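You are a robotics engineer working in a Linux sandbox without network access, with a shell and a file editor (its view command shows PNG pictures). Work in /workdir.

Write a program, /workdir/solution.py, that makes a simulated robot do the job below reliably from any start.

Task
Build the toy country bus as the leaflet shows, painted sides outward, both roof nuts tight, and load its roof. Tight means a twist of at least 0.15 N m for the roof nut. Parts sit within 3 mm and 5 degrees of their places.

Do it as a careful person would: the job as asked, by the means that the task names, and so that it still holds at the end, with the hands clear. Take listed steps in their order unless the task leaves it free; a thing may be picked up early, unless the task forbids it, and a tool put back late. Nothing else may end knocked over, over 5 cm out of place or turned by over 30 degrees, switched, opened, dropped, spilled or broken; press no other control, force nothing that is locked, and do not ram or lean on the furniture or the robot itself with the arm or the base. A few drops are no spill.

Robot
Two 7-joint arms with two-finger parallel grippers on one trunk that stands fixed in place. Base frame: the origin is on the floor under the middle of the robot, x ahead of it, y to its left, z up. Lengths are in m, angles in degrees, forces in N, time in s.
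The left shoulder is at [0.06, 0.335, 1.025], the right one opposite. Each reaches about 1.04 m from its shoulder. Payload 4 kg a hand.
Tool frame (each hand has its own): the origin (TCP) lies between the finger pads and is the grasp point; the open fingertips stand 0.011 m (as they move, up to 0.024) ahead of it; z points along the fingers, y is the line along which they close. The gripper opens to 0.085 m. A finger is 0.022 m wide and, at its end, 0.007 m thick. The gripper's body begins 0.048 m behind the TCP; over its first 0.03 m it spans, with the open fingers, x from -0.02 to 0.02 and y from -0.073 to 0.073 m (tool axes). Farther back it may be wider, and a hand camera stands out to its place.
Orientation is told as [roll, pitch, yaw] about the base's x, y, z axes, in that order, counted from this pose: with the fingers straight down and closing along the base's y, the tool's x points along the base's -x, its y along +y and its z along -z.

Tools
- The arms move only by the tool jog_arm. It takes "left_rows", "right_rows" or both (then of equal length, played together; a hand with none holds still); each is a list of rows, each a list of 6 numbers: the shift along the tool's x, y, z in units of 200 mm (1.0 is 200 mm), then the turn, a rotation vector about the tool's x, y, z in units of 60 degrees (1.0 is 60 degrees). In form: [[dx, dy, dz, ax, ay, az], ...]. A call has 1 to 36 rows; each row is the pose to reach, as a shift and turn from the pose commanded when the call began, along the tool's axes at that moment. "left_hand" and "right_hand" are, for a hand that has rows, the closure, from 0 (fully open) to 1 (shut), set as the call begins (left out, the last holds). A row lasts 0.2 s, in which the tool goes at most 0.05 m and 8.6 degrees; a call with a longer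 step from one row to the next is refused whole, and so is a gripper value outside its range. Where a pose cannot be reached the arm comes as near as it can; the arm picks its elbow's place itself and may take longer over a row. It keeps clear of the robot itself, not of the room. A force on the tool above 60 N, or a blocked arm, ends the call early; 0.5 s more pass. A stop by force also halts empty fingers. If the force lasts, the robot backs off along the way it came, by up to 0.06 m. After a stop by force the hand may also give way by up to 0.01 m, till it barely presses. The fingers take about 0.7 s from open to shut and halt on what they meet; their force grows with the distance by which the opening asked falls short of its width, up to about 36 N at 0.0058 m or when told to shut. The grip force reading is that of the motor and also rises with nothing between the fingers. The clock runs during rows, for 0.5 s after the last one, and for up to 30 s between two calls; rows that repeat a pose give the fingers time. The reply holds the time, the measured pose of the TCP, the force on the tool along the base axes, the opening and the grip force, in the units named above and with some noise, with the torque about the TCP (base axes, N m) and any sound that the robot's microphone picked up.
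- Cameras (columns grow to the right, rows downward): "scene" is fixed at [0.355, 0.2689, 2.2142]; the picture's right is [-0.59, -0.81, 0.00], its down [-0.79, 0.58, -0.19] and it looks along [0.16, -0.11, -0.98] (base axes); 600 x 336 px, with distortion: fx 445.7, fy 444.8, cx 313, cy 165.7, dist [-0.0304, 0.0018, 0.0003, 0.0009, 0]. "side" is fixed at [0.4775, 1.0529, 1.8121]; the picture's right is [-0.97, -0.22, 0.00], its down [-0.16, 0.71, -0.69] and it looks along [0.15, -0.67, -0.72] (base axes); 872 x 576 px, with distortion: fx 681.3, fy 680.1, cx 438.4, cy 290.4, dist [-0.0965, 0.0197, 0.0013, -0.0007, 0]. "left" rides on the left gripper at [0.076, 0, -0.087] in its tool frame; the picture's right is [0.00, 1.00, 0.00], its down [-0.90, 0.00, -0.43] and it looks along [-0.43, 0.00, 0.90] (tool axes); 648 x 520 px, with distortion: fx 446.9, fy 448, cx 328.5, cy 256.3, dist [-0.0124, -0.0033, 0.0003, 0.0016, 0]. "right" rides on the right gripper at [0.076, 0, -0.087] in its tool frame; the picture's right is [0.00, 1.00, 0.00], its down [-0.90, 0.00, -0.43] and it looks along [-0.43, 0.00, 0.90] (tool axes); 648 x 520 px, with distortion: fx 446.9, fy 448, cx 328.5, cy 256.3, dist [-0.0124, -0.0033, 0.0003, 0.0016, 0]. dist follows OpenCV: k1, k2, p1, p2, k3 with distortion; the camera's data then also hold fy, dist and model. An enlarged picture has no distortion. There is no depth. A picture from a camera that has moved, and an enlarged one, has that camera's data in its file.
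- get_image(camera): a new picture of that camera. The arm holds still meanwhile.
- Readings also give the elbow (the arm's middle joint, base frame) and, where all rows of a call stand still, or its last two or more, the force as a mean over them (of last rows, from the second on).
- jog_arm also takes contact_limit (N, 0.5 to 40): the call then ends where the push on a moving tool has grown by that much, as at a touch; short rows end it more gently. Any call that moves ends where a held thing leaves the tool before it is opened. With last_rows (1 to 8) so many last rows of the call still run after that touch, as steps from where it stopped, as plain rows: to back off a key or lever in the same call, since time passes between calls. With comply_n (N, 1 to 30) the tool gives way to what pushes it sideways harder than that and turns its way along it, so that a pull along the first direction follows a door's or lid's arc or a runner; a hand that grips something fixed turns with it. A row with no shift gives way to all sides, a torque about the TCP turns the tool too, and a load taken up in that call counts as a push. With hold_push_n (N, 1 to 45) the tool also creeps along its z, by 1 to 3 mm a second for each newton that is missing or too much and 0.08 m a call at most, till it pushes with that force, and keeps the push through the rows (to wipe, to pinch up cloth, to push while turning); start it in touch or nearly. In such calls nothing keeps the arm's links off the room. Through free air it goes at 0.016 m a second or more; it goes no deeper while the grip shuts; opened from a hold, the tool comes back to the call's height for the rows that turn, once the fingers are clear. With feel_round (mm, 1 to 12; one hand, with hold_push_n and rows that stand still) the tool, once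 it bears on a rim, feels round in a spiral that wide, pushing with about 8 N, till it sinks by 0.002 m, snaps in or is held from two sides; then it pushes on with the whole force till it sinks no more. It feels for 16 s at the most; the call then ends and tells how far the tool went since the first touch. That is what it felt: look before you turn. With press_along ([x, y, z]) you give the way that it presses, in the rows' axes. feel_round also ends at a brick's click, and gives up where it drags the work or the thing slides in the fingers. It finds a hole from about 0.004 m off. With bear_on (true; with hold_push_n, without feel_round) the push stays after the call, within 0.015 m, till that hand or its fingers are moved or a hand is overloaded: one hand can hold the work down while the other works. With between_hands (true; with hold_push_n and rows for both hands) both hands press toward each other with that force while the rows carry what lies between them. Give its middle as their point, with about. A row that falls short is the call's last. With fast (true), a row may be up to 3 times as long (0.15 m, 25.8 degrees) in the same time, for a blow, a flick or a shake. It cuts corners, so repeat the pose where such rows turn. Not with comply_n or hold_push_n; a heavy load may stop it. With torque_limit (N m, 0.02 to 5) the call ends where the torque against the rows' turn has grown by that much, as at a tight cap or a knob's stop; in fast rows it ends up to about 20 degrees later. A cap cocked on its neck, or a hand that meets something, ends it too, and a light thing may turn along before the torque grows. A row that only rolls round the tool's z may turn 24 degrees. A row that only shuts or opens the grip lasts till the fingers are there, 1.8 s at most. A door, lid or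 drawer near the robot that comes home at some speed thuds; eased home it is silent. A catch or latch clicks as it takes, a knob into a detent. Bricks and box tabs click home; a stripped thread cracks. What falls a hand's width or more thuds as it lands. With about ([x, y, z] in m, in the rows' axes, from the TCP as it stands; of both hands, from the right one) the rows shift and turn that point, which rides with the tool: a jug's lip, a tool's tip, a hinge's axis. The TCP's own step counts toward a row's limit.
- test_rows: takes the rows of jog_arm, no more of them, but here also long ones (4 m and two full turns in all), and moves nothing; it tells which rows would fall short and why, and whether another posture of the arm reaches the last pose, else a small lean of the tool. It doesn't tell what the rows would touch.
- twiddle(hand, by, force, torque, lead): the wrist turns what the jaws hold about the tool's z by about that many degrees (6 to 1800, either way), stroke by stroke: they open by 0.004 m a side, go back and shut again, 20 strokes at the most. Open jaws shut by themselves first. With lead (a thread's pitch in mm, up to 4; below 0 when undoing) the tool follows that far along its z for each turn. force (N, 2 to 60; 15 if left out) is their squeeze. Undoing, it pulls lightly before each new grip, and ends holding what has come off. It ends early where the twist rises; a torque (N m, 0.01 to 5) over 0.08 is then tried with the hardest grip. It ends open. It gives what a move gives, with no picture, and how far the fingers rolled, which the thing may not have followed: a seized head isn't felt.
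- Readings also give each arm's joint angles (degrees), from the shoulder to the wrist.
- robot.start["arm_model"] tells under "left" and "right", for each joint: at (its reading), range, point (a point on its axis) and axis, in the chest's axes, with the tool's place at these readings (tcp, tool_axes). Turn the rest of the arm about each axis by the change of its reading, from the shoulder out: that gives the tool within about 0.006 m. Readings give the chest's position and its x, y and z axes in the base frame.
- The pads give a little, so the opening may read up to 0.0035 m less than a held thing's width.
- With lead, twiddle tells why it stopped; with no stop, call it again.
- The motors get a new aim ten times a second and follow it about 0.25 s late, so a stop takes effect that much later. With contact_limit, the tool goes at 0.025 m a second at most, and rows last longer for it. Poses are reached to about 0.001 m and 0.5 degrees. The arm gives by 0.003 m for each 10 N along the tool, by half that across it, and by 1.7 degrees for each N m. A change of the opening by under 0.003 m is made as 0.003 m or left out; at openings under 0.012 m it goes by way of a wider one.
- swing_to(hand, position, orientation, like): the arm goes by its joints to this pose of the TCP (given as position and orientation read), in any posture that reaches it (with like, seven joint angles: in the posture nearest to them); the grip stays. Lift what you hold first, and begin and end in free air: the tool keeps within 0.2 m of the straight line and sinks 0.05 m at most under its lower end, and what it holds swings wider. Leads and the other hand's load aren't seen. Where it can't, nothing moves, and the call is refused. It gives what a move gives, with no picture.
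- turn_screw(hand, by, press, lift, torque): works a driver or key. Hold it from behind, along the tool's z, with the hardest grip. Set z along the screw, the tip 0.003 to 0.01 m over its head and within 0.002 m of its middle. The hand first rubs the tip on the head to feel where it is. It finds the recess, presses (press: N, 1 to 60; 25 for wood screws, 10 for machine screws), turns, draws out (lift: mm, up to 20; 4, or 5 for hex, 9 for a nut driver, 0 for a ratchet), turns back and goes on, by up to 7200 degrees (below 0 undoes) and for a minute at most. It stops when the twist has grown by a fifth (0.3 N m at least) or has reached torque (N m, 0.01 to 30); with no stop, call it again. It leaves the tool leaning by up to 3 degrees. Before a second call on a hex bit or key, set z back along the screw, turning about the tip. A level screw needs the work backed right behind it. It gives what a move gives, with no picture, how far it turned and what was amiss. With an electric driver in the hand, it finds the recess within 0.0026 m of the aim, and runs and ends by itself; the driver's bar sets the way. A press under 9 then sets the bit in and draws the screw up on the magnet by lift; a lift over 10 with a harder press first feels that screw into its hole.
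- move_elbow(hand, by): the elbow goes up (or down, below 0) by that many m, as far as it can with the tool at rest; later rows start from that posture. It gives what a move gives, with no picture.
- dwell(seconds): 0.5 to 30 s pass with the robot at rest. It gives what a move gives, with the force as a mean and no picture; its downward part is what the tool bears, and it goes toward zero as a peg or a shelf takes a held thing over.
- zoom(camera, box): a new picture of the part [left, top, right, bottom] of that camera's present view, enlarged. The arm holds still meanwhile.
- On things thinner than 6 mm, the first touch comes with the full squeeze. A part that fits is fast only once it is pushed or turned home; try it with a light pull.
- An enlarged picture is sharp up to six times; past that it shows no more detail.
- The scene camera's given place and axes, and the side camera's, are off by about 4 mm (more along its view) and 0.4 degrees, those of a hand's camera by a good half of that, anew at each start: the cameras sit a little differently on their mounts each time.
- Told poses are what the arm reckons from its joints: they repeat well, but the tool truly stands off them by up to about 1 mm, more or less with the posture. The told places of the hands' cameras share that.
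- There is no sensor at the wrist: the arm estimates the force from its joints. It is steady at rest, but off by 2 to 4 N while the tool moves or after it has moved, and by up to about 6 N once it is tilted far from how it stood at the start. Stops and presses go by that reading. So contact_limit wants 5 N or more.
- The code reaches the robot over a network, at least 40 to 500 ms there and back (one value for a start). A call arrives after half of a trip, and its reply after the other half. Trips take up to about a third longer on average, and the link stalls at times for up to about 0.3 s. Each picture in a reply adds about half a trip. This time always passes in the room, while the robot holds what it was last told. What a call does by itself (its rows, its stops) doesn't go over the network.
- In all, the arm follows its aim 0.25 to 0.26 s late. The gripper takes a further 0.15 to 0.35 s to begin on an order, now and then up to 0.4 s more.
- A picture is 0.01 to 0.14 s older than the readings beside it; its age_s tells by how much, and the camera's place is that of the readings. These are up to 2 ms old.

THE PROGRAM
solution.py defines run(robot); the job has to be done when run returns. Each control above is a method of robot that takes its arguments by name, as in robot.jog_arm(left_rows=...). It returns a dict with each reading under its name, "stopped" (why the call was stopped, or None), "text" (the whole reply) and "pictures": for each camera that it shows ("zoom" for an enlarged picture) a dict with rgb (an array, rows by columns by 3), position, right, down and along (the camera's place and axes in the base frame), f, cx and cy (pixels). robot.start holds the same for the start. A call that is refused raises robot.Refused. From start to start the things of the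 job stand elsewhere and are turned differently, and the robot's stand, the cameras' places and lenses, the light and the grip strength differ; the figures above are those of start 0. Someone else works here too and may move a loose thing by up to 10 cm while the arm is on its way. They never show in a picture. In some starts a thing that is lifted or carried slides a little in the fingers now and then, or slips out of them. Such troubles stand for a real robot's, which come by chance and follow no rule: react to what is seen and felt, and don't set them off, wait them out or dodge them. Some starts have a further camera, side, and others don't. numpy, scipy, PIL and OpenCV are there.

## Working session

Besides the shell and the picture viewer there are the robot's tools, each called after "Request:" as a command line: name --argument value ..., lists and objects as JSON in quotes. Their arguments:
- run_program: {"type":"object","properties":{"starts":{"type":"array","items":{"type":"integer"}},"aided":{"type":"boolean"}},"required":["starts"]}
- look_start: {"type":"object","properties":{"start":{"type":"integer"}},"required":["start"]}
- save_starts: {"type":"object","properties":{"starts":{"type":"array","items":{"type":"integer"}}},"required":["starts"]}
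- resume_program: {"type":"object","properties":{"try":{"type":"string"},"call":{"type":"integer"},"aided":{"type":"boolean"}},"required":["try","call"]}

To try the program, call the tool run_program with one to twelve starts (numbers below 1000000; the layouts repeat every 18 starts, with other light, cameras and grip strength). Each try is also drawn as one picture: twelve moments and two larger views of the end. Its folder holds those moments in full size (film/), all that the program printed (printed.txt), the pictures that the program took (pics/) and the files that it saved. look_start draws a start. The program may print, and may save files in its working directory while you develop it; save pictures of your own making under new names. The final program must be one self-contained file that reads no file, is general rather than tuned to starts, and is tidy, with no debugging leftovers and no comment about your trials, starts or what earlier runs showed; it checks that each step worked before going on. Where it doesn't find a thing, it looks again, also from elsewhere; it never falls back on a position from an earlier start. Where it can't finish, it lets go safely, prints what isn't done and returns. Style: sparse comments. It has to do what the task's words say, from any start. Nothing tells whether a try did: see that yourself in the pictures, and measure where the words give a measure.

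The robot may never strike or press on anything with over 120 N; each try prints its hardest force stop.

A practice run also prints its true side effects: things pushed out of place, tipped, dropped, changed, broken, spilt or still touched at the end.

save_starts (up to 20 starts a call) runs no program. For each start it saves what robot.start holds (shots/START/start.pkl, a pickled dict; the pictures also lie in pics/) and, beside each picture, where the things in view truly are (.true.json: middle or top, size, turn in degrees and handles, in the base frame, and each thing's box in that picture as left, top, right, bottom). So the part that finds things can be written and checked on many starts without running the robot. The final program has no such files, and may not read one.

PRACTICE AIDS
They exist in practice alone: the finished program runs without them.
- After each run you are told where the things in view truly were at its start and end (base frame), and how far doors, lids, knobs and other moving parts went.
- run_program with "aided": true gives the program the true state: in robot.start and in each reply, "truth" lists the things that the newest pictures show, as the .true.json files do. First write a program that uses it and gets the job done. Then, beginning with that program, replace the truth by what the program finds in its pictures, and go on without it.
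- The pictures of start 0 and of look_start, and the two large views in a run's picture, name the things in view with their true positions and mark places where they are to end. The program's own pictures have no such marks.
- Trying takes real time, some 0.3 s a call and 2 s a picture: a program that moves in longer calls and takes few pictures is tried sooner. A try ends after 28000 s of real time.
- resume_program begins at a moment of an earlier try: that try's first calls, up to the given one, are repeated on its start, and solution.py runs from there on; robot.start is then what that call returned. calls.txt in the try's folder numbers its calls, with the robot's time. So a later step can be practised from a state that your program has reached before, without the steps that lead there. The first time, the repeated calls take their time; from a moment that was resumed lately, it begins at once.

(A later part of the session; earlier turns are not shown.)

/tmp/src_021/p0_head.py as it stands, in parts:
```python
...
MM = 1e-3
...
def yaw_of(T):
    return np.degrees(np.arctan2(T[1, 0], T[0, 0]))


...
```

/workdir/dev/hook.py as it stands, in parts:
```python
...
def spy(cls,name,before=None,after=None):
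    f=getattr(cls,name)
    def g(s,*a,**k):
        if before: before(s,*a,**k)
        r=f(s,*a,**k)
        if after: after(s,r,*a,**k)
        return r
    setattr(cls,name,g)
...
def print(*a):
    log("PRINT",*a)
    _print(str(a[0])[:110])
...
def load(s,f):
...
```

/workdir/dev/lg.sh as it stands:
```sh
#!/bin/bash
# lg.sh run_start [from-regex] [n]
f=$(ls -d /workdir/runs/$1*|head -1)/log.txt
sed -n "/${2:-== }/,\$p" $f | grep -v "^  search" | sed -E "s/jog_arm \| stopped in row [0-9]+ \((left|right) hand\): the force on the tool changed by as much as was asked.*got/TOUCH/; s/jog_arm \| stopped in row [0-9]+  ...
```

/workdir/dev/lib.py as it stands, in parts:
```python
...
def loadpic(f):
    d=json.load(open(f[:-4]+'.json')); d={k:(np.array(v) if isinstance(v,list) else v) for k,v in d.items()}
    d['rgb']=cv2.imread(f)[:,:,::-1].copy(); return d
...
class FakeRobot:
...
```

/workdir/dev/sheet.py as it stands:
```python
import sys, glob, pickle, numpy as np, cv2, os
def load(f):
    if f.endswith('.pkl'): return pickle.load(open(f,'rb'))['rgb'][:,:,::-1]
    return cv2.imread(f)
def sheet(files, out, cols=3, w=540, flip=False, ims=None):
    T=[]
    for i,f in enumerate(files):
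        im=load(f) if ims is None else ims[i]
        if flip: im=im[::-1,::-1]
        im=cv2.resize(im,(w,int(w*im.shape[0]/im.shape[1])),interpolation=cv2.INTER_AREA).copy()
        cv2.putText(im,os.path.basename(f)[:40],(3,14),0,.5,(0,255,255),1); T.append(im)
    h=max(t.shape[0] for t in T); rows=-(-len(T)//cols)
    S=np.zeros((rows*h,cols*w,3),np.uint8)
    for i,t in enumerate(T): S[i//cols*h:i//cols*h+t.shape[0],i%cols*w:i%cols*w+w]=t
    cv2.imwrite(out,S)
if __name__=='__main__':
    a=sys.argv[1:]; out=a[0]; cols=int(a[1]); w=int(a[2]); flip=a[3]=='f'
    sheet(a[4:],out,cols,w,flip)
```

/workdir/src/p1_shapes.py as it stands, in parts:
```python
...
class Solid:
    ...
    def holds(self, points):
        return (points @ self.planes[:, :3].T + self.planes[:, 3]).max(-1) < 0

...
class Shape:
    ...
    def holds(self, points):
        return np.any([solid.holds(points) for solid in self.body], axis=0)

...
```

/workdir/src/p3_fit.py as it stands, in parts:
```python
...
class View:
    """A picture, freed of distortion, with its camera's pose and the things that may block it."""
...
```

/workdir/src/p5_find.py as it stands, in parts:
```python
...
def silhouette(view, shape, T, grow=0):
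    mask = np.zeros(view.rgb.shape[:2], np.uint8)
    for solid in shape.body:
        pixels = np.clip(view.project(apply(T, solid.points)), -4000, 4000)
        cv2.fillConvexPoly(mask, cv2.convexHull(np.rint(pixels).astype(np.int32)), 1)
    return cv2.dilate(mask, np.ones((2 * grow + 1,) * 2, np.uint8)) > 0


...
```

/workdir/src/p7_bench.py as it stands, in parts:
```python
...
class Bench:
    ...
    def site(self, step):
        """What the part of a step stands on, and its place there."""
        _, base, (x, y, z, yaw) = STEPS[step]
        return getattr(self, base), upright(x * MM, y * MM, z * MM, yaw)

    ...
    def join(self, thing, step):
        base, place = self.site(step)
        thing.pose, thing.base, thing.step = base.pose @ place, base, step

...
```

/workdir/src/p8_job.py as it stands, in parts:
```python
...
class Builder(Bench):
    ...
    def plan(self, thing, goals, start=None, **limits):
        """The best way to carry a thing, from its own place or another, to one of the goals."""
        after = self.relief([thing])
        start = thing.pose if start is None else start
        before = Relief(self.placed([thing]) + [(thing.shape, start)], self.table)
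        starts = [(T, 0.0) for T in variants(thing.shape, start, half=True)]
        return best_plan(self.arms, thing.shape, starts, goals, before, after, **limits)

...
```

```bash
cd /workdir; dev/lg.sh 024_start215 "teal seat$" 40; echo; dev/lg.sh 024_start206 "cpu[0-9]* roof$" 60
```

```text
== #235 t368 cpu110 teal seat
 #235 t368 take teal seat m0.5 left w74 o85 at (10.0 0.0 44.5) yaw 89>98 lean (-44.9 0.9) ease 22 88 from (621.5 -297.2) to (714.9 6.1)
 #238 fit teal seat q0.94 (0.4 3.2 0.8)(0.0 0.0 0.2) e99
 #243 gripped 74.0 (-0.1 0.0 0.2)(0.0 -0.0 0.0)
 #245 jog_arm | heard: thud / stopped in row 6 (left hand): the held thing left the tool; the commanded pose is now the measured one [[1.5, 1.2, -0.1]]
PRINT Trouble: the left arm was stopped: stopped in row 6 (left hand): the held thing left the tool; the commanded pose is now the measured one.
== #247 t386 cpu112 review teal seat
 #258 fit chassis q0.93 (-0.3 -1.4 -1.0)(0.0 0.0 0.0) e5036
 #258 REFIND teal seat
 free m0.29 (693.4 -70.9 941.6) (-0.40 0.04 0.91) -82
 free m0.25 (694.8 -73.1 928.0) (-0.27 0.17 0.95) -85
PRINT Trouble: the teal seat was not found.
== #276 t453 cpu130 review teal seat
 #287 fit chassis q0.93 (-0.0 -0.4 0.6)(-0.0 0.0 0.0) e5048
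 #287 REFIND teal seat
 free m1.19 (488.2 -21.6 764.8) (0.00 -0.00 1.00) 136
 free m0.00 (488.2 -21.6 764.8) (0.00 -0.00 1.00) 136
 free m0.26 (695.4 -73.2 928.9) (-0.27 0.20 0.94) -85
PRINT Trouble: the teal seat was not found.
== #314 t547 cpu156 review teal seat
 #325 fit chassis q0.93 (-0.0 0.3 -0.3)(0.0 0.0 -0.0) e5031
 #325 REFIND teal seat
 free m0.20 (692.7 -78.9 937.9) (0.12 0.01 0.99) 98
 free m0.23 (695.5 -74.9 932.9) (-0.38 0.13 0.92) -83
PRINT Trouble: the teal seat was not found.
== #343 t620 cpu172 review teal seat
 #354 fit chassis q0.93 (0.3 0.1 -0.3)(0.0 0.0 0.0) e5049
 #354 REFIND teal seat
 free m0.99 (498.9 -18.0 780.6) (-0.37 -0.93 -0.01) -159
 free m0.25 (695.5 -72.7 927.9) (-0.28 0.18 0.94) -86
PRINT Trouble: the teal seat was not found.
== #372 t692 cpu193 review teal seat
 #383 fit chassis q0.93 (-0.3 -1.0 0.8)(-0.0 -0.0 -0.1) e5042
 #383 REFIND teal seat
 free m0.35 (695.4 -76.9 934.2) (-0.41 -0.04 0.91) -83
 free m0.25 (695.0 -73.7 930.6) (-0.27 0.15 0.95) -86
PRINT Trouble: the teal seat was not found.
== #401 t770 cpu214 review teal seat
 #412 fit chassis q0.93 (0.1 0.8 -0.5)(0.0 0.0 0.0) e5045
 #412 REFIND teal seat

== #391 t775 cpu192 roof
PRINT Trouble: the hand has no room to move the roof.
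== #391 t775 cpu199 review roof
 #399 fit chassis q0.00 (0.0 0.0 0.0)(0.0 0.0 0.0) e0
 has_moved chassis loose q0.00 e0 off0.0 False
 #399 REFIND roof
 free m2.37 (813.3 411.6 751.3) (0.00 0.00 1.00) -84
 free m2.49 (814.2 411.5 751.3) (0.00 0.00 1.00) -84
 #407 fit chassis q0.00 (0.0 0.0 0.0)(0.0 0.0 0.0) e0
 refound (814.2 411.5 751.3) (0.00 0.00 1.00) -84
 has_moved crest loose q0.00 e0 off0.0 False
 has_moved ladder loose q0.00 e0 off0.0 False
 has_moved sack loose q0.00 e0 off0.0 False
 has_moved oranges loose q0.00 e0 off0.0 False
 has_moved suitcase loose q0.00 e0 off0.0 False
 has_moved nut loose q0.00 e0 off0.0 False
 has_moved nut loose q0.00 e0 off0.0 False
 has_moved wheel loose q0.00 e0 off0.0 False
 has_moved churn loose q0.00 e0 off0.0 False
 has_moved tailboard fitted q0.00 e0 off0.0 False
 has_moved windscreen fitted q0.00 e0 off0.0 False
 has_moved bonnet fitted q0.00 e0 off0.0 False
 has_moved green seat fitted q0.00 e0 off0.0 False
 has_moved orange seat fitted q0.00 e0 off0.0 False
 has_moved purple seat fitted q0.00 e0 off0.0 False
 has_moved teal seat fitted q0.00 e0 off0.0 False
 has_moved board fitted q0.00 e0 off0.0 False
 has_moved board fitted q0.00 e0 off0.0 False
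 has_moved grille fitted q0.00 e0 off0.0 False
== #407 t860 cpu240 roof
 #409 fit chassis q0.91 (0.8 -0.8 -0.2)(0.0 -0.0 0.1) e905
 #409 t881 take roof m3.4 left w6 o18 at (-0.3 -52.6 36.5) yaw 276>270 lean (-0.0 -0.0) ease 18 25 from (814.3 411.2) to (617.0 -39.0)
 #412 fit roof q0.92 (0.5 -0.4 0.4)(0.0 0.0 -0.0) e306
 #416 gripped 6.7 (-0.1 0.0 0.9)(0.0 -0.1 0.0)
 #420 fit roof held q0.90 (-0.2 0.1 -0.6)(-0.2 1.0 0.1) e207
 misfit line_up (28.1 0.5)
 #423 fit roof held q0.91 (-0.2 0.1 -0.7)(-0.2 0.9 0.1) e207
 misfit line_up (19.4 0.3)
 #425 fit roof held q0.91 (-0.1 0.0 -1.1)(-0.3 1.0 0.1) e215
 misfit lower_home (1.8 0.7)
 #428 fit chassis q0.91 (0.8 -0.0 0.0)(-0.0 -0.0 0.1) e29
 #428 fit roof q0.90 (-1.3 -0.3 0.6)(-0.1 -0.1 -0.0) e311
 misfit see_home (0.8 1.3)
 #431 fit chassis q0.88 (-1.0 1.0 -0.2)(0.0 -0.0 -0.0) e777
 #431 fit roof q0.94 (-0.2 -0.2 0.2)(-0.1 0.0 0.1) e614
 misfit see_home (0.5 0.5)
== #431 t921 cpu243 nut
 #431 t921 take nut m1.8 right w25 o37 at (0.0 0.0 26.5) yaw 67>270 lean (-0.0 0.0) ease 80 10 from (697.0 -383.5) to (617.0 57.8)
 #435 fit nut q0.90 (1.9 -0.2 0.3)(0.0 -0.0 0.0) e29
 #439 gripped 24.1 (-0.4 0.0 0.3)(0.0 -0.0 0.0)
 #444 fit nut held q0.96 (-0.0 0.3 0.5)(-0.3 -0.0 0.0) e23
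 #444 fit roof q0.95 (-1.7 -1.1 0.4)(-0.0 0.0 -0.1) e166
 misfit line_up (17.7 2.0)
 #447 fit nut held q0.98 (-0.0 0.2 0.5)(-0.2 -0.0 -0.0) e23
 #447 fit roof q0.96 (0.1 0.0 0.1)(-0.0 0.0 -0.0) e154
 misfit line_up (11.4 1.0)
 #449 TOUCH [[1.8, 0.1, 2.4]]
 #450 twiddle | fingers rolled: 940.0 / strokes: 6 [[0.1, -1.1, -0.8]]
 #451 fit roof q0.91 (0.4 0.5 0.3)(-0.0 -0.0 -0.2) e185
 #453 twiddle | fingers rolled: 900.0 / strokes: 6 [[-0.8, -0.4, 0.0]]
```

View /workdir/runs/024_start215/film.png

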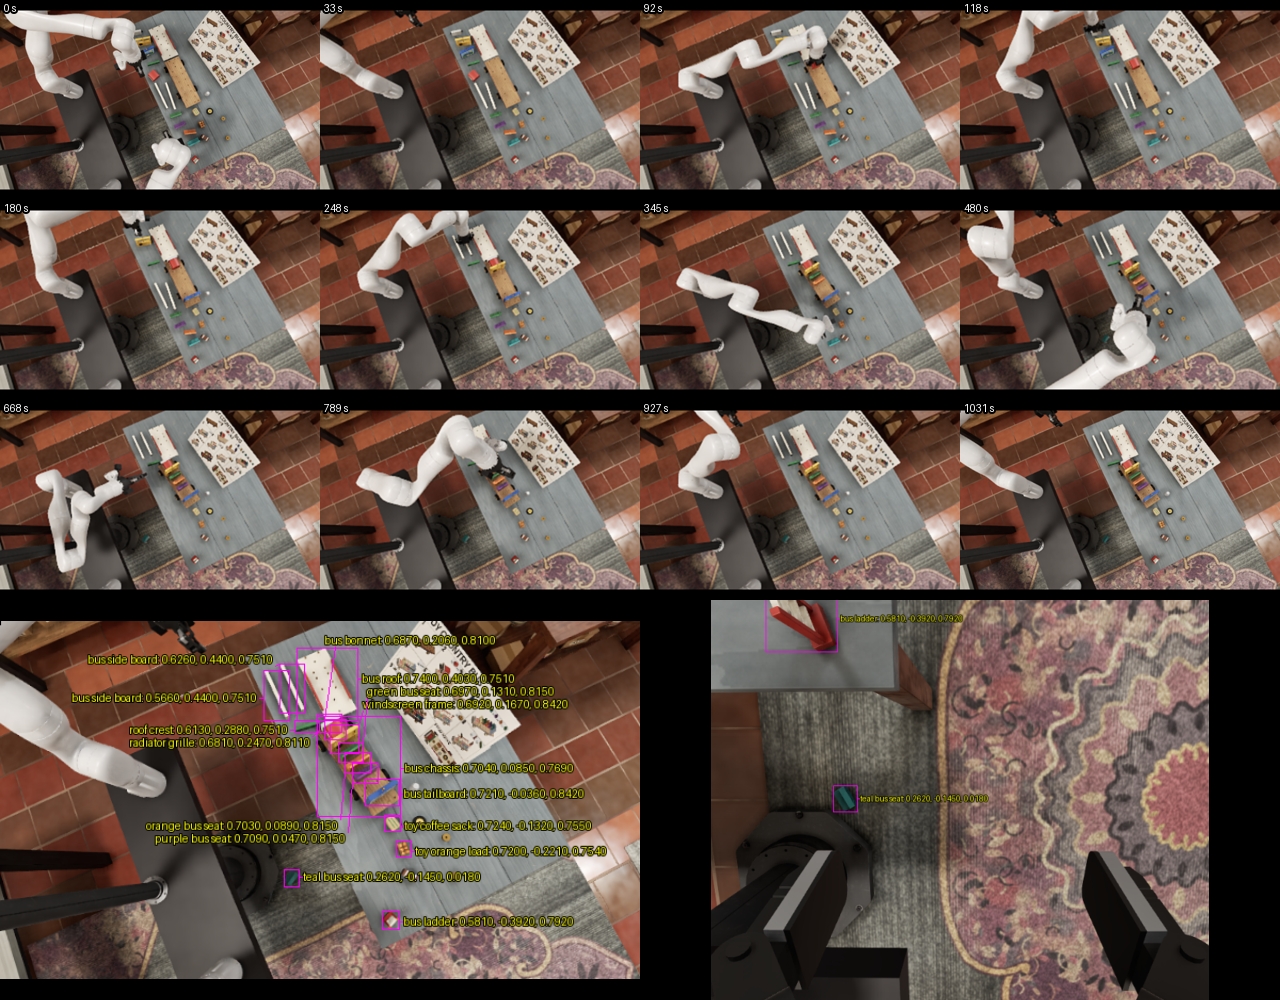

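```bash
cd /workdir; for f in runs/0{17,18,19,20,21,24}_start*/log.txt; do grep -n "left the tool\|left the hand" $f | grep -v PRINT | while IFS=: read n rest; do echo "== $f"; head -$n $f | grep " take " | tail -1 | cut -c1-170; head -$n $f | grep "gripped" | tail -1; echo "$rest" | cut -c1-90; tail -n +$n $f | grep -m1 "refound"; done; done
```

```text
== runs/017_start45/log.txt
     misfit take (0.1 2.6)
   #154 gripped 12.0 (0.6 0.0 0.5)(0.0 0.1 0.0)
   #156 jog_arm | stopped in row 10 (left hand): the held thing left the tool; the command
  refound (627.0 483.5 740.1) (-0.0 0.0 1.0) -91
== runs/017_start45/log.txt
     misfit take (0.2 2.0)
   #502 gripped 7.3 (0.5 0.0 -0.4)(0.0 0.1 0.0)
   #560 jog_arm | stopped in row 6 (right hand): the held thing left the tool; the command
== runs/017_start48/log.txt
     misfit take (0.3 0.2)
   #138 gripped 12.0 (0.2 0.0 -0.8)(0.0 -0.1 0.0)
   #139 jog_arm | stopped in row 3 (left hand): the held thing left the tool; the commande
  refound (642.1 62.0 740.3) (0.0 0.0 1.0) -91
== runs/017_start48/log.txt
     misfit take (0.8 1.1)
   #360 gripped 6.8 (-0.2 0.0 -0.6)(0.0 0.1 0.0)
   #361 jog_arm | stopped in row 4 (left hand): the held thing left the tool; the commande
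  refound (711.5 454.8 740.2) (-0.0 -0.0 1.0) -83
== runs/019_start1/log.txt
 #64 t215 take windscreen m-4.5 left w10 o16 at (-21.5 -45.0 67.0) yaw 86>118 lean (10.2 3.1) ease 96 58 from (628.9 534.7) to (601.6 476.7) up (-1.00 -0.07 -0.00)>(0.00 
   #71 gripped 10.1 (-0.2 0.0 -0.0)(0.0 -0.2 0.0)
   #72 jog_arm | stopped in row 2 (left hand): the held thing left the tool; the commanded
  refound (620.6 462.0 749.3) (-1.00 -0.07 -0.00) -175
== runs/020_start104/log.txt
 #514 t1437 take crest m3.0 left w12 o24 at (0.0 0.0 39.5) yaw 179>181 lean (0.0 0.0) ease 158 73 from (622.9 289.3) to (616.5 82.8)
   #522 gripped 12.0 (0.3 0.0 0.4)(0.0 -0.1 0.0)
   #524 jog_arm | heard: thud / stopped in row 4 (left hand): the held thing left the tool
  refound (641.8 174.5 745.9) (1.00 -0.00 0.00) -77
== runs/020_start113/log.txt
 #539 t998 take nut m2.3 right w25 o37 at (0.0 0.0 26.5) yaw 61>121 lean (0.0 0.0) ease 53 98 from (686.0 -351.4) to (616.8 -144.0)
   #545 gripped 24.1 (-0.1 0.0 -1.0)(0.0 0.2 0.0)
   #547 jog_arm | stopped in row 8 (right hand): the held thing left the tool; the command
  refound (660.7 -227.1 752.5) (1.00 -0.00 0.00) 93
== runs/020_start113/log.txt
 #591 t1110 take nut m2.3 right w25 o37 at (0.0 0.0 26.5) yaw 271>121 lean (0.0 0.0) ease 121 99 from (662.3 -350.5) to (616.4 -145.0)
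   #598 gripped 24.1 (-0.1 0.0 -0.2)(0.0 -0.0 0.0)
   #599 jog_arm | stopped in row 4 (right hand): the held thing left the tool; the command
  refound (701.4 -367.7 745.9) (-0.00 -0.00 1.00) -45
== runs/020_start113/log.txt
 #748 t1534 take oranges m2.2 right w32 o44 at (-5.0 0.0 31.5) yaw 261>271 lean (9.9 -1.6) ease 89 40 from (703.3 -272.5) to (636.2 12.6)
   #755 gripped 32.0 (-0.2 0.0 0.0)(0.0 0.1 0.0)
   #756 jog_arm | stopped in row 5 (right hand): the held thing left the tool; the command
  refound (849.7 -259.7 755.9) (0.00 1.00 0.00) -160
== runs/021_start126/log.txt
 #612 t1274 take suitcase m3.9 right w20 o32 at (0.0 0.0 39.5) yaw 278>271 lean (0.0 -0.0) ease 114 34 from (665.1 -307.9) to (644.6 -50.9)
   #620 gripped 19.9 (0.2 0.0 -0.9)(0.0 0.2 0.0)
   #622 jog_arm | heard: thud / stopped in row 4 (right hand): the held thing left the too
  refound (664.8 -310.0 757.1) (-0.00 -0.00 1.00) -84
== runs/024_start201/log.txt
 #108 t201 take windscreen m3.1 left w12 o24 at (0.0 -2.5 98.5) yaw 180>185 lean (-0.0 -10.0) ease 186 74 from (599.6 467.7) to (720.1 179.9)
   #116 gripped 12.2 (0.2 0.0 -0.4)(0.0 0.1 0.0)
   #117 jog_arm | stopped in row 3 (left hand): the held thing left the tool; the commande
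  refound (599.3 531.5 749.9) (1.00 -0.00 0.00) -83
== runs/024_start201/log.txt
 #138 t278 take windscreen m-2.2 left w10 o18 at (20.5 -45.0 69.5) yaw 277>275 lean (-29.8 -3.6) ease 118 73 from (605.5 479.8) to (603.0 478.1) up (1.00 -0.00 0.00)>(0.0
   #145 gripped 9.9 (0.1 0.0 0.2)(0.0 -0.0 0.0)
   #146 jog_arm | stopped in row 2 (left hand): the held thing left the tool; the commande
  refound (596.0 542.9 749.9) (1.00 -0.00 0.00) -84
== runs/024_start215/log.txt
 #235 t368 take teal seat m0.5 left w74 o85 at (10.0 0.0 44.5) yaw 89>98 lean (-44.9 0.9) ease 22 88 from (621.5 -297.2) to (714.9 6.1)
   #243 gripped 74.0 (-0.1 0.0 0.2)(0.0 -0.0 0.0)
   #245 jog_arm | heard: thud / stopped in row 6 (left hand): the held thing left the tool
```

```bash
cd /workdir; sed -n '243,248p' runs/024_start215/calls.txt | cut -c1-600; ls runs/024_start215 | head -30; ls runs/024_start215/film
```

```text
243 380.4 s jog_arm
244 381.9 s jog_arm
245 383.7 s jog_arm
246 384.4 s jog_arm
247 386.2 s jog_arm
248 387.1 s jog_arm
calls.txt
film
film.png
fits
held
log.txt
pics
printed.txt
solution.py
state_120.pkl
state_191.pkl
state_213.pkl
state_235.pkl
state_24.pkl
state_247.pkl
state_276.pkl
state_314.pkl
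state_343.pkl
state_372.pkl
state_401.pkl
state_430.pkl
state_459.pkl
state_47.pkl
state_70.pkl
state_98.pkl
00_0s.png
01_33s.png
02_92s.png
03_118s.png
04_180s.png
05_248s.png
06_345s.png
07_480s.png
08_668s.png
09_789s.png
10_927s.png
11_1031s.png
```

```bash
cd /workdir/dev; export OMP_NUM_THREADS=1 OPENBLAS_NUM_THREADS=1; cat near.py | head -30; ls ../runs/024_start206/state_*; cat > d1.py <<'E'
from lib import *
exec(open('hook.py').read().split('def dump')[1].join(['def dump','']).split("spy(Builder,'do_step'")[0])
def f3(v): return '('+' '.join('%.1f'%x for x in v)+')'
def bench(f):
    r=FakeRobot(0); b=Builder(r); load(b,f); return b
if __name__=='__main__':
  for n in (391,407):
    b=bench(f'/workdir/runs/024_start206/state_{n}.pkl')
    base,place=b.site(10); goal=base.pose@place; t=b.roof
    print(n,f3(t.pose[:3,3]/MM),t.pose[2,:3],yaw_of(t.pose),f3(goal[:3,3]/MM),goal[2,:3])
    p=b.plan(t,[(goal,0)]); print(p and (p.merit,p.arm.hand,p.grasp.round(3),p.width))
    up=t.pose[2,:3]
    for w,axes,places,merit in holds(t.shape,tuple(up.round(2)),range(-60,61,5))[:8]: print(round(w/MM,1),axes[:,2].round(2),axes[:,1].round(2),len(places),merit.max().round(2))
E
python3 d1.py
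```

```text
from lib import *
def crops(run,P,half,maxd=0.3,lo=0,hi=9999):
    out=[]
    for f in sorted(glob.glob(f'/workdir/runs/{run}/pics/*.png')):
        if not os.path.exists(f[:-4]+'.json') or not lo<=int(os.path.basename(f).split('_')[0])<=hi: continue
        d=json.load(open(f[:-4]+'.json')); 
        if np.linalg.norm(np.array(d['position'])-P)>maxd: continue
        v=View(loadpic(f)); uv=v.project(P); dist=np.linalg.norm(v.eye-P)
        if np.abs(uv-v.size/2).max()<25:
            h=half/dist*447; k=230/h; M=np.array([[k,0,230-k*uv[0]],[0,k,230-k*uv[1]]])
            im=cv2.warpAffine(v.rgb[:,:,::-1].copy(),M,(460,460),flags=cv2.INTER_CUBIC); cv2.putText(im,os.path.basename(f),(5,15),0,0.5,(0,255,255)); out.append(im)
    return out
if __name__=='__main__':
    rows=[]
    for run,P,h in (('019_start2',(655.8,75.3,745.9),100),('020_start104',(641.8,174.5,745.9),50),('019_start2',(779.4,-401.6,763.9),40)):
        c=crops(run,np.array(P)*MM,h*MM); print(len(c)); rows.append(np.hstack((c+[np.zeros((460,460,3),np.uint8)]*4)[:4]))
    cv2.imwrite('/workdir/v/s.jpg',np.vstack(rows),[1,92])
../runs/024_start206/state_104.pkl
../runs/024_start206/state_126.pkl
../runs/024_start206/state_196.pkl
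../runs/024_start206/state_202.pkl
../runs/024_start206/state_220.pkl
../runs/024_start206/state_24.pkl
../runs/024_start206/state_242.pkl
../runs/024_start206/state_263.pkl
../runs/024_start206/state_286.pkl
../runs/024_start206/state_343.pkl
../runs/024_start206/state_369.pkl
../runs/024_start206/state_391.pkl
../runs/024_start206/state_407.pkl
../runs/024_start206/state_431.pkl
../runs/024_start206/state_465.pkl
../runs/024_start206/state_47.pkl
../runs/024_start206/state_496.pkl
../runs/024_start206/state_521.pkl
../runs/024_start206/state_543.pkl
../runs/024_start206/state_567.pkl
../runs/024_start206/state_591.pkl
../runs/024_start206/state_614.pkl
../runs/024_start206/state_636.pkl
../runs/024_start206/state_673.pkl
../runs/024_start206/state_81.pkl
391 (980.4 224.3 802.2) [ 0.04318873 -0.83967268 -0.54137281] -100.95035108867407 (617.0 -39.0 878.0) [-0.00129763 -0.0017245   0.99999767]
None
8.5 [-0.13  0.99  0.  ] [0. 0. 1.] 15 -4.47
8.5 [-0.13  0.99  0.  ] [-0. -0. -1.] 15 -4.47
8.5 [-0.22  0.98  0.  ] [0. 0. 1.] 16 -4.58
8.5 [-0.22  0.98  0.  ] [-0. -0. -1.] 16 -4.58
8.5 [-0.3   0.95  0.  ] [0. 0. 1.] 16 -4.71
8.5 [-0.3   0.95  0.  ] [-0. -0. -1.] 16 -4.71
8.5 [-0.39  0.92  0.  ] [0. 0. 1.] 16 -4.88
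8.5 [-0.39  0.92  0.  ] [-0. -0. -1.] 16 -4.88
407 (814.3 411.2 740.0) [8.65556438e-18 8.08335574e-18 1.00000000e+00] -83.61571966851064 (617.0 -39.0 878.0) [-0.00129763 -0.0017245   0.99999767]
(np.float64(3.4455054295427434), 'left', array([[ 1.   , -0.   ,  0.   , -0.   ],
       [-0.   , -1.   ,  0.   , -0.053],
       [-0.   , -0.   , -1.   ,  0.036],
       [ 0.   ,  0.   ,  0.   ,  1.   ]]), np.float64(0.006100000000000001))
6.1 [ 0.  0. -1.] [0. 1. 0.] 288 3.95
6.1 [ 0.  0. -1.] [-0. -1. -0.] 288 3.95
6.1 [ 0.  0. -1.] [0. 1. 0.] 288 3.95
6.1 [ 0.  0. -1.] [-0. -1. -0.] 288 3.95
6.1 [-0.17 -0.   -0.98] [0. 1. 0.] 257 3.89
6.1 [-0.17 -0.   -0.98] [-0. -1. -0.] 257 3.89
6.1 [ 0.17  0.   -0.98] [0. 1. 0.] 256 3.89
6.1 [ 0.17  0.   -0.98] [-0. -1. -0.] 256 3.89
```

```bash
cd /workdir; for s in 201 206 213; do grep -B6 -A9 "not where it was" runs/024_start$s/log.txt | grep -v has_moved | cut -c1-170; echo ----; done; for s in 200 201 204 206 213 215; do grep "has_moved" runs/024_start$s/log.txt | awk '{q=$(NF-3); e=substr($(NF-2),2); if (e+0>60) print}' ; done | awk '{print $(NF-3), $0}' | sort | head -30
```

```text
   #481 fit roof q0.96 (0.4 0.5 0.6)(-0.1 0.1 0.4) e620
     misfit see_home (0.9 1.4)
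== #481 t868 cpu239 nut
 #481 t868 take nut m1.2 right w25 o37 at (0.0 0.0 26.5) yaw 60>120 lean (-0.0 -0.0) ease 8 11 from (775.9 -385.2) to (617.4 58.8)
   #484 fit nut q0.33 (1.4 -1.2 0.0)(0.0 0.0 -0.0) e29
   #486 fit nut q0.34 (0.2 1.3 0.1)(-0.0 0.0 0.0) e28
PRINT Trouble: the nut is not where it was.
== #486 t880 cpu239 review nut
   #495 fit chassis q0.86 (0.9 0.4 -0.3)(0.0 -0.0 -0.1) e319
 #495 REFIND nut
  search nut 2.22(829.2 -390.7)-1 2.22(829.2 -390.7)9 2.21(829.2 -390.7)4
  free m2.44 (829.2 -390.7 745.9) (-0.00 -0.00 1.00) 109
  free m2.49 (828.0 -391.0 745.9) (-0.00 0.00 1.00) -45
   #503 fit chassis q0.00 (0.0 0.0 0.0)(0.0 0.0 0.0) e0
  refound (828.0 -391.0 745.9) (-0.00 0.00 1.00) -45
----
   #196 fit green seat q0.95 (0.3 0.1 -0.2)(-0.2 -0.1 -0.4) e106
     misfit see_home (-0.2 0.5)
== #196 t367 cpu105 orange seat
 #196 t367 take orange seat m3.7 right w8 o20 at (9.0 -2.5 49.5) yaw 189>183 lean (2.5 -14.8) ease 149 33 from (604.1 -224.4) to (696.8 70.8)
   #200 fit orange seat q0.54 (-0.6 1.7 0.1)(0.0 0.0 0.4) e95
   #202 fit orange seat q0.51 (0.2 1.3 0.0)(-0.0 -0.0 1.4) e70
PRINT Trouble: the orange seat is not where it was.
== #202 t380 cpu106 review orange seat
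   #211 fit chassis q0.86 (-1.4 -0.8 0.9)(-0.1 0.0 -0.5) e1663
 #211 REFIND orange seat
  search orange seat 2.08(658.4 -212.5)-79 2.08(658.4 -212.5)-79 2.08(658.4 -212.5)-79
  free m2.35 (658.4 -212.5 764.7) (-0.00 -0.00 1.00) -79
  free m2.40 (659.4 -212.7 764.7) (-0.00 -0.00 1.00) -79
   #220 fit chassis q0.76 (0.5 -0.1 -0.7)(0.1 0.1 0.0) e322
  refound (659.4 -212.7 764.7) (-0.00 -0.00 1.00) -79
----
   #225 fit orange seat q0.97 (0.1 0.1 -0.4)(-0.2 -0.1 -0.1) e135
     misfit see_home (-0.3 0.2)
== #225 t361 cpu107 purple seat
 #225 t361 take purple seat m3.8 left w8 o20 at (9.0 -2.5 56.5) yaw 161>200 lean (-3.2 -9.5) ease 38 33 from (582.6 -172.9) to (722.1 76.6)
   #228 fit purple seat q0.27 (-1.2 -0.7 0.1)(0.0 0.0 -0.4) e66
   #230 fit purple seat q0.31 (-7.0 -23.1 0.0)(0.0 -0.0 1.8) e84
PRINT Trouble: the purple seat is not where it was.
== #230 t374 cpu108 review purple seat
   #240 fit chassis q0.85 (-0.8 0.3 0.5)(0.0 0.0 -0.3) e1742
 #240 REFIND purple seat
  search purple seat 2.10(598.7 -232.1)-106 2.10(598.7 -232.2)-106 2.10(598.7 -232.1)-106
  free m2.37 (598.7 -232.2 764.7) (0.00 -0.00 1.00) -106
  free m2.44 (598.8 -233.0 764.7) (-0.00 0.00 1.00) -107
   #249 fit chassis q0.91 (0.5 -1.6 -0.3)(0.0 -0.0 0.2) e26
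  refound (598.8 -233.0 764.7) (-0.00 0.00 1.00) -107
----
q0.28   has_moved crest loose q0.28 e132 off0.4 True
q0.72   has_moved orange seat fitted q0.72 e483 off1.1 False
q0.75   has_moved windscreen fitted q0.75 e1066 off2.3 False
q0.76   has_moved grille fitted q0.76 e274 off1.4 False
q0.76   has_moved ladder loose q0.76 e736 off1.1 False
q0.78   has_moved oranges loose q0.78 e337 off1.2 False
q0.79   has_moved bonnet fitted q0.79 e353 off2.8 False
q0.79   has_moved churn loose q0.79 e177 off2.3 False
q0.79   has_moved suitcase loose q0.79 e435 off1.4 False
q0.80   has_moved sack loose q0.80 e305 off2.6 False
q0.80   has_moved sack loose q0.80 e427 off0.6 False
q0.80   has_moved teal seat fitted q0.80 e483 off0.7 False
q0.81   has_moved churn loose q0.81 e188 off0.9 False
q0.81   has_moved green seat fitted q0.81 e474 off1.8 False
q0.81   has_moved purple seat fitted q0.81 e446 off2.5 False
q0.81   has_moved purple seat loose q0.81 e89 off1.7 False
q0.81   has_moved tailboard fitted q0.81 e695 off2.9 False
q0.83   has_moved board fitted q0.83 e506 off3.0 False
q0.83   has_moved oranges loose q0.83 e635 off0.7 False
q0.83   has_moved wheel loose q0.83 e204 off1.0 False
q0.84   has_moved orange seat fitted q0.84 e288 off1.4 False
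q0.85   has_moved crest fitted q0.85 e502 off1.1 False
q0.85   has_moved ladder loose q0.85 e267 off2.7 False
q0.86   has_moved churn fitted q0.86 e228 off0.6 False
q0.86   has_moved crest fitted q0.86 e377 off0.8 False
q0.86   has_moved grille fitted q0.86 e241 off3.4 False
q0.86   has_moved ladder loose q0.86 e389 off2.8 False
q0.86   has_moved teal seat loose q0.86 e601 off0.9 False
q0.87   has_moved bonnet fitted q0.87 e409 off1.5 False
q0.87   has_moved sack loose q0.87 e284 off1.0 False
```

```bash
cd /workdir; grep -n "^==\|REFIND\|free m\|refound\|search\|True\|roof" runs/024_start206/log.txt | sed -n 1,90p | cut -c1-200
```

```text
1:  search chassis 2.14(748.6 79.7)-95 2.12(748.3 79.7)-95 2.11(749.1 79.8)-95
2:  search roof 2.16(813.8 411.5)-84 2.14(813.2 411.3)-84 1.84(813.6 412.1)96
3:  search leaflet 1.92(951.3 144.1)-99 1.70(951.6 146.9)-101 1.42(965.6 91.5)-85
4:  search tailboard 1.90(674.3 362.7)-89 1.90(674.3 362.7)-89 1.90(674.3 362.7)-89
5:  search windscreen 2.10(654.3 434.2)-105 2.10(654.3 434.2)-105 2.04(654.3 434.1)75
6:  search bonnet 1.97(608.3 211.8)83 1.95(608.2 211.9)-97 1.59(610.7 211.0)178
7:  search green seat 2.16(575.2 -100.6)-82 2.15(576.5 -100.6)-82 2.15(576.5 -100.6)-82
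8:  search orange seat 2.06(604.1 -224.4)-81 2.06(604.1 -224.4)-81 1.36(608.0 -229.8)90
9:  search purple seat 1.99(625.6 -167.2)-91 1.99(625.6 -167.2)-91 1.72(631.0 -167.3)-91
10:  search teal seat 2.14(574.9 -284.0)-94 2.14(574.9 -284.0)-94 1.67(574.7 -283.9)86
11:  search board 2.06(630.2 65.6)-93 2.05(591.7 39.4)-91 2.03(591.7 38.9)-91
12:  search board 2.04(591.8 39.4)-90 2.04(591.6 39.1)-91 2.04(591.8 39.5)-90
13:  search crest 2.21(660.1 283.9)-99 2.19(659.7 284.0)-99 2.19(659.7 284.0)-99
14:  search ladder 1.88(582.3 -372.9)-81 1.88(582.3 -372.9)-81 1.84(582.3 -373.0)99
15:  search grille 2.10(664.1 497.1)-108 2.10(664.1 497.1)-108 1.70(920.6 -15.0)170
16:  search sack 1.82(704.6 -154.6)88 1.82(704.6 -154.7)88 1.82(704.6 -154.8)-92
17:  search oranges 2.17(701.0 -288.3)75 2.17(701.0 -288.3)76 2.17(701.0 -288.3)-105
18:  search suitcase 2.16(759.1 -352.2)90 2.16(759.1 -352.2)90 2.15(759.1 -352.2)90
19:  search nut 2.17(697.0 -383.5)7 2.15(697.0 -383.5)-1 2.10(763.0 -284.0)-1
20:  search nut 2.10(763.0 -284.0)-1 2.09(763.0 -284.0)-1 2.09(763.0 -284.0)-1
21:  search wheel 1.85(826.5 -258.2)3 1.85(826.5 -258.2)3 1.31(712.8 207.3)-5
22:  search churn 1.83(765.9 -160.1)-8 1.44(918.4 -37.9)-5 1.37(928.7 16.0)-9
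29:== #24 t81 cpu82 bonnet
48:== #47 t121 cpu85 grille
71:== #81 t177 cpu89 tailboard
90:== #104 t216 cpu92 windscreen
109:== #126 t252 cpu96 green seat
144:== #196 t367 cpu105 orange seat
149:== #202 t380 cpu106 review orange seat
151: #211 REFIND orange seat
152:  search orange seat 2.08(658.4 -212.5)-79 2.08(658.4 -212.5)-79 2.08(658.4 -212.5)-79
153:  free m2.35 (658.4 -212.5 764.7) (-0.00 -0.00 1.00) -79
154:  free m2.40 (659.4 -212.7 764.7) (-0.00 -0.00 1.00) -79
156:  refound (659.4 -212.7 764.7) (-0.00 -0.00 1.00) -79
157:  has_moved roof loose q0.00 e0 off0.0 False
176:== #220 t438 cpu135 orange seat
195:== #242 t484 cpu137 purple seat
214:== #263 t522 cpu140 teal seat
233:== #286 t562 cpu144 board
259:== #343 t664 cpu153 board
275:== #369 t705 cpu156 review board
277:  has_moved roof loose q0.98 e89 off4.2 True
278: #382 REFIND roof
279:  search roof 1.34(1002.5 221.5)-100 1.18(983.0 114.3)80 1.13(796.8 500.0)125
280:  free m1.49 (983.3 254.7 766.8) (-0.13 -0.03 0.99) -90
281:  free m1.85 (989.7 222.5 796.1) (0.04 -0.84 -0.54) -101
283:  refound (989.7 222.5 796.1) (0.04 -0.84 -0.54) -101
303:== #391 t775 cpu192 roof
304:PRINT Trouble: the hand has no room to move the roof.
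305:== #391 t775 cpu199 review roof
308: #399 REFIND roof
309:  search roof 2.10(813.4 411.2)-84 2.10(813.4 411.3)-84 1.79(813.4 411.9)96
310:  free m2.37 (813.3 411.6 751.3) (0.00 0.00 1.00) -84
311:  free m2.49 (814.2 411.5 751.3) (0.00 0.00 1.00) -84
313:  refound (814.2 411.5 751.3) (0.00 0.00 1.00) -84
333:== #407 t860 cpu240 roof
335: #409 t881 take roof m3.4 left w6 o18 at (-0.3 -52.6 36.5) yaw 276>270 lean (-0.0 -0.0) ease 18 25 from (814.3 411.2) to (617.0 -39.0)
336:   #412 fit roof q0.92 (0.5 -0.4 0.4)(0.0 0.0 -0.0) e306
338:   #420 fit roof held q0.90 (-0.2 0.1 -0.6)(-0.2 1.0 0.1) e207
340:   #423 fit roof held q0.91 (-0.2 0.1 -0.7)(-0.2 0.9 0.1) e207
342:   #425 fit roof held q0.91 (-0.1 0.0 -1.1)(-0.3 1.0 0.1) e215
345:   #428 fit roof q0.90 (-1.3 -0.3 0.6)(-0.1 -0.1 -0.0) e311
348:   #431 fit roof q0.94 (-0.2 -0.2 0.2)(-0.1 0.0 0.1) e614
350:== #431 t921 cpu243 nut
355:   #444 fit roof q0.95 (-1.7 -1.1 0.4)(-0.0 0.0 -0.1) e166
358:   #447 fit roof q0.96 (0.1 0.0 0.1)(-0.0 0.0 -0.0) e154
362:   #451 fit roof q0.91 (0.4 0.5 0.3)(-0.0 -0.0 -0.2) e185
364:   #454 fit roof q0.92 (-0.2 0.5 0.0)(-0.0 0.0 0.1) e182
366:   #457 fit roof q0.90 (0.5 -0.1 0.1)(-0.0 0.0 0.5) e179
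368:   #460 fit roof q0.92 (-0.3 -0.0 0.1)(0.0 0.0 -0.0) e179
369:   #462 fit roof q0.93 (0.1 -0.0 -0.2)(-0.0 0.0 0.0) e216
372:   #465 fit roof q0.95 (-0.0 -0.9 -0.2)(-0.0 0.0 0.0) e437
375:== #465 t1161 cpu246 nut
380:   #477 fit roof q0.95 (0.6 0.9 0.4)(0.0 0.0 -0.0) e161
383:   #480 fit roof q0.96 (0.2 0.4 0.3)(0.0 0.0 -0.0) e139
387:   #483 fit roof q0.94 (0.3 -0.8 -0.3)(0.0 0.0 -0.2) e156
389:   #486 fit roof q0.94 (-0.0 -0.2 -0.0)(0.0 0.0 0.1) e148
391:   #489 fit roof q0.93 (-0.7 0.5 0.0)(0.0 -0.0 0.6) e148
393:   #492 fit roof q0.93 (-0.1 -0.3 0.1)(0.0 -0.0 0.1) e152
394:   #494 fit roof q0.94 (0.3 0.3 -0.3)(0.0 -0.0 -0.1) e237
397:   #496 fit roof q0.94 (0.0 -1.0 -0.7)(0.0 0.0 -0.2) e368
400:== #496 t1401 cpu249 ladder
419:== #521 t1446 cpu252 crest
424:   #532 fit roof q0.84 (0.9 0.3 -0.2)(-0.0 -0.0 0.5) e199
427:   #535 fit roof q0.88 (0.3 0.2 0.0)(-0.0 -0.0 0.1) e187
430:   #538 fit roof q0.85 (0.1 -0.0 0.3)(-0.0 -0.0 -0.0) e164
432:   #541 fit roof q0.89 (-0.0 -0.2 -0.2)(-0.0 -0.0 0.1) e240
435:   #543 fit roof q0.91 (0.9 0.5 0.0)(-0.0 0.0 0.2) e414
438:== #543 t1483 cpu255 wheel
443:   #555 fit roof q0.90 (-1.3 0.1 -0.6)(0.0 -0.0 -0.4) e176
```

```bash
cd /workdir; ls runs/024_start206/fits/*free*; grep -h -B3 "refound" runs/0{19,20,21,22,23,24}_start*/log.txt | grep "free m" | awk '{print $2}' | tr '\n' ' '; echo; grep -h -B3 "refound" runs/0{19,20,21,22,23,24}_start*/log.txt | tac | awk '/refound/{f=1} /free m/{if(f){print $2; f=0}}' | sort | tr '\n' ' '; grep -h "has_moved.*True" runs/02[2-4]_start*/log.txt; python3 -c "
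import cv2,numpy as np
a=[cv2.imread(f'runs/024_start206/fits/{n}_free.jpg') for n in ('0382','0391')]
cv2.imwrite('v/s.jpg',np.hstack(a))"
```

```text
runs/024_start206/fits/0211_free.jpg
runs/024_start206/fits/0220_free.jpg
runs/024_start206/fits/0382_free.jpg
runs/024_start206/fits/0391_free.jpg
runs/024_start206/fits/0399_free.jpg
runs/024_start206/fits/0407_free.jpg
m2.43 m2.40 m2.11 m2.15 m2.46 m2.42 m2.28 m2.17 m2.26 m2.28 m2.18 m2.37 m2.21 m2.21 m2.45 m2.44 m2.41 m2.45 m2.46 m2.47 m2.45 m2.42 m2.52 m1.76 m2.40 m2.27 m2.24 m2.54 m2.56 m2.44 m2.54 m2.54 m2.55 m2.53 m2.55 m2.44 m2.44 m2.45 m2.39 m2.39 m2.39 m2.23 m2.37 m2.34 m2.31 m2.38 m2.16 m2.12 m2.18 m2.18 m2.51 m2.50 m2.44 m2.54 m2.17 m2.12 m1.90 m2.22 m2.34 m2.38 m2.24 m2.16 m2.24 m2.28 m2.44 m2.42 m2.54 m2.45 m2.54 m2.21 m2.12 m2.42 m2.50 m2.14 m2.16 m2.40 m2.40 m2.30 m2.29 m2.31 m2.31 m2.35 m2.39 m2.15 m2.48 m1.90 m2.15 m2.37 m2.32 m2.40 m2.33 m2.44 m2.49 m2.35 m2.40 m1.49 m1.85 m2.37 m2.49 m2.37 m2.44 
m1.76 m1.85 m2.12 m2.12 m2.12 m2.15 m2.15 m2.16 m2.16 m2.17 m2.18 m2.21 m2.22 m2.23 m2.27 m2.28 m2.28 m2.29 m2.31 m2.32 m2.33 m2.34 m2.37 m2.38 m2.38 m2.39 m2.39 m2.39 m2.40 m2.40 m2.40 m2.42 m2.42 m2.42 m2.44 m2.44 m2.44 m2.45 m2.47 m2.48 m2.49 m2.49 m2.50 m2.50 m2.54 m2.54 m2.54 m2.54 m2.54 m2.55 m2.55 m2.56   has_moved crest loose q0.28 e132 off0.4 True
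  has_moved roof loose q0.98 e89 off4.2 True
```

View /workdir/v/s.jpg

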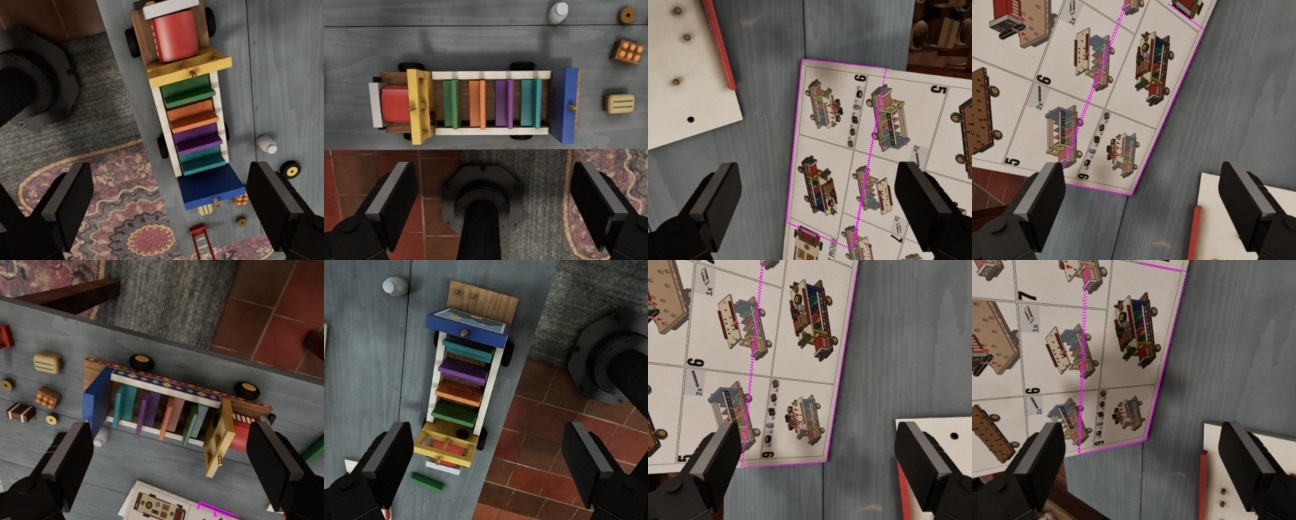

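```bash
cd /workdir/dev; export OMP_NUM_THREADS=1 OPENBLAS_NUM_THREADS=1; cat > d2.py <<'E'
from d1 import *
ims=[]
for s in (200,201,204,206,213,215):
    b=bench(f'/workdir/runs/024_start{s}/state_24.pkl')
    f=sorted(glob.glob(f'/workdir/runs/024_start{s}/pics/*scene.png'))
    f=[x for x in f if not x.endswith('000_scene.png')][0]
    v=View(loadpic(f)); im=v.rgb[:,:,::-1].copy()
    print(s,None if b.leaflet.pose is None else (f3(b.leaflet.pose[:3,3]/MM),yaw_of(b.leaflet.pose)))
    if b.leaflet.pose is not None:
        m=silhouette(v,b.leaflet.shape,b.leaflet.pose).astype(np.uint8); c,_=cv2.findContours(m,0,1); cv2.drawContours(im,c,-1,(255,0,255),1)
    ims.append(im)
h=min(i.shape[0] for i in ims); w=min(i.shape[1] for i in ims); ims=[cv2.resize(i,(600,336)) for i in ims]
cv2.imwrite('/workdir/v/s.jpg',np.vstack([np.hstack(ims[:3]),np.hstack(ims[3:])]))
E
python3 d2.py; grep -h "search leaflet" ../runs/02[014]_start*/log.txt
```

```text
  search leaflet 1.89(860.0 -45.4)-92 1.89(860.0 -45.5)-92 1.89(860.0 -45.5)-92
  search leaflet 2.01(916.2 79.1)-79 2.01(915.0 79.4)-78 2.00(902.9 79.9)-78
  search leaflet 2.04(909.5 144.2)-104 2.00(912.4 138.9)-104 1.79(917.1 143.4)-104
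  search leaflet 2.04(939.0 51.4)-79 2.02(938.9 50.7)-79 2.02(939.2 50.9)-79
  search leaflet 1.98(890.9 1.4)-95 1.95(891.1 2.0)-95 1.76(896.3 -1.7)-95
  search leaflet 2.05(937.9 170.1)-88 2.05(936.6 169.4)-88 1.86(949.6 169.3)-88
  search leaflet 2.15(960.2 148.9)-104 2.15(960.2 148.0)-104 2.14(960.6 148.4)-104
  search leaflet 2.05(875.8 -43.2)-86 2.02(875.5 -43.1)-86 2.02(875.5 -43.1)-86
  search leaflet 2.09(904.6 13.9)-100 2.09(904.6 13.9)-100 1.37(960.9 -34.3)-77
  search leaflet 1.99(897.9 66.9)-82 1.99(896.6 67.2)-82 1.98(894.8 67.5)-82
  search leaflet 1.64(941.2 232.5)-108 1.63(941.4 232.2)-108 1.00(941.1 291.3)-141
  search leaflet 2.12(931.6 29.1)-86 2.10(932.5 29.3)-86 2.03(935.0 27.5)-85
  search leaflet 2.08(926.6 17.7)-102 2.07(926.6 17.7)-102 1.49(935.9 4.5)-91
  search leaflet 1.90(934.3 202.9)-105 1.87(938.3 203.6)-104 1.85(935.7 203.3)-105
  search leaflet 1.93(923.8 88.6)-97 1.61(919.5 82.9)-92 1.37(957.9 159.3)-125
  search leaflet 1.92(951.3 144.1)-99 1.70(951.6 146.9)-101 1.42(965.6 91.5)-85
  search leaflet 1.85(877.4 141.9)-90 1.70(885.8 141.1)-90 1.57(859.8 147.1)-97
  search leaflet 1.89(931.6 138.0)-83 1.70(938.1 144.6)-83 1.46(941.3 63.3)-82Traceback (most recent call last):
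  File "/workdir/dev/d2.py", line 4, in <module>
    b=bench(f'/workdir/runs/024_start{s}/state_24.pkl')
  File "/workdir/dev/d1.py", line 5, in bench
    r=FakeRobot(0); b=Builder(r); load(b,f); return b
                                  ~~~~^^^^^
  File "<string>", line 7, in load
FileNotFoundError: [Errno 2] No such file or directory: '/workdir/runs/024_start200/state_24.pkl'
```

View /workdir/v/s.jpg

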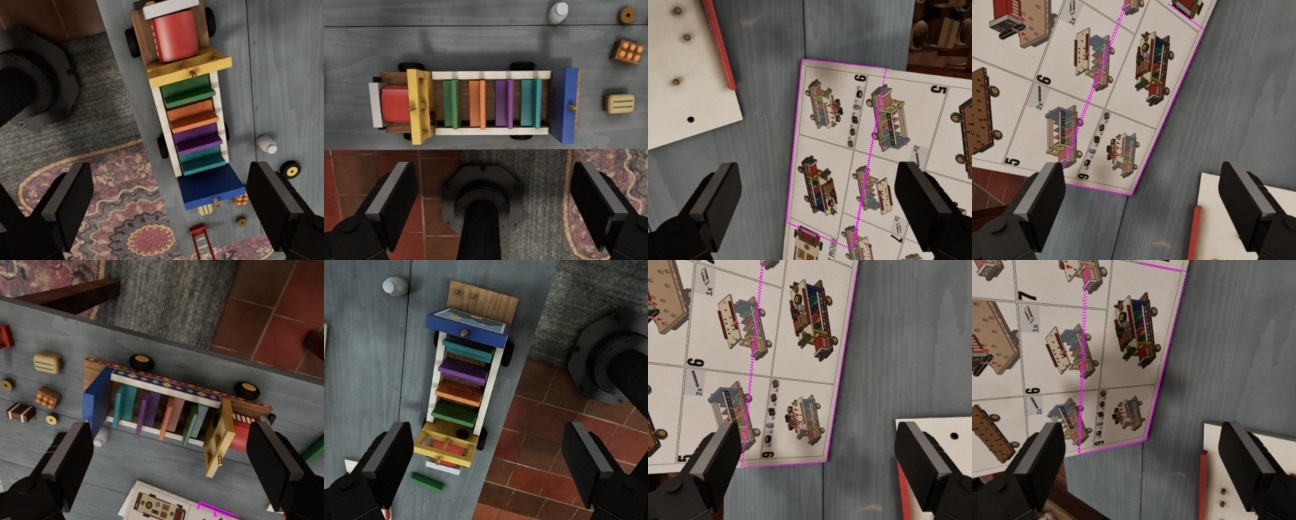

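```bash
cd /workdir/dev; export OMP_NUM_THREADS=1 OPENBLAS_NUM_THREADS=1; cat >> d1.py <<'E'
def states(run): return sorted(glob.glob(f'/workdir/runs/{run}/state_*.pkl'),key=lambda f:int(f.split('_')[-1][:-4]))
E
sed -i "s|bench(f'/workdir/runs/024_start{s}/state_24.pkl')|bench(states(f'024_start{s}')[0])|" d2.py; python3 d2.py
```

```text
200 ('(926.6 17.7 742.2)', np.float64(-101.58639749687276))
201 ('(934.3 202.9 742.9)', np.float64(-104.74944693628883))
204 ('(923.8 88.6 739.3)', np.float64(-96.56012804704848))
206 ('(951.3 144.1 739.3)', np.float64(-99.49182660062515))
213 ('(877.4 141.9 737.6)', np.float64(-89.74015518567117))
215 ('(931.6 138.0 743.5)', np.float64(-82.7742262671762))
```

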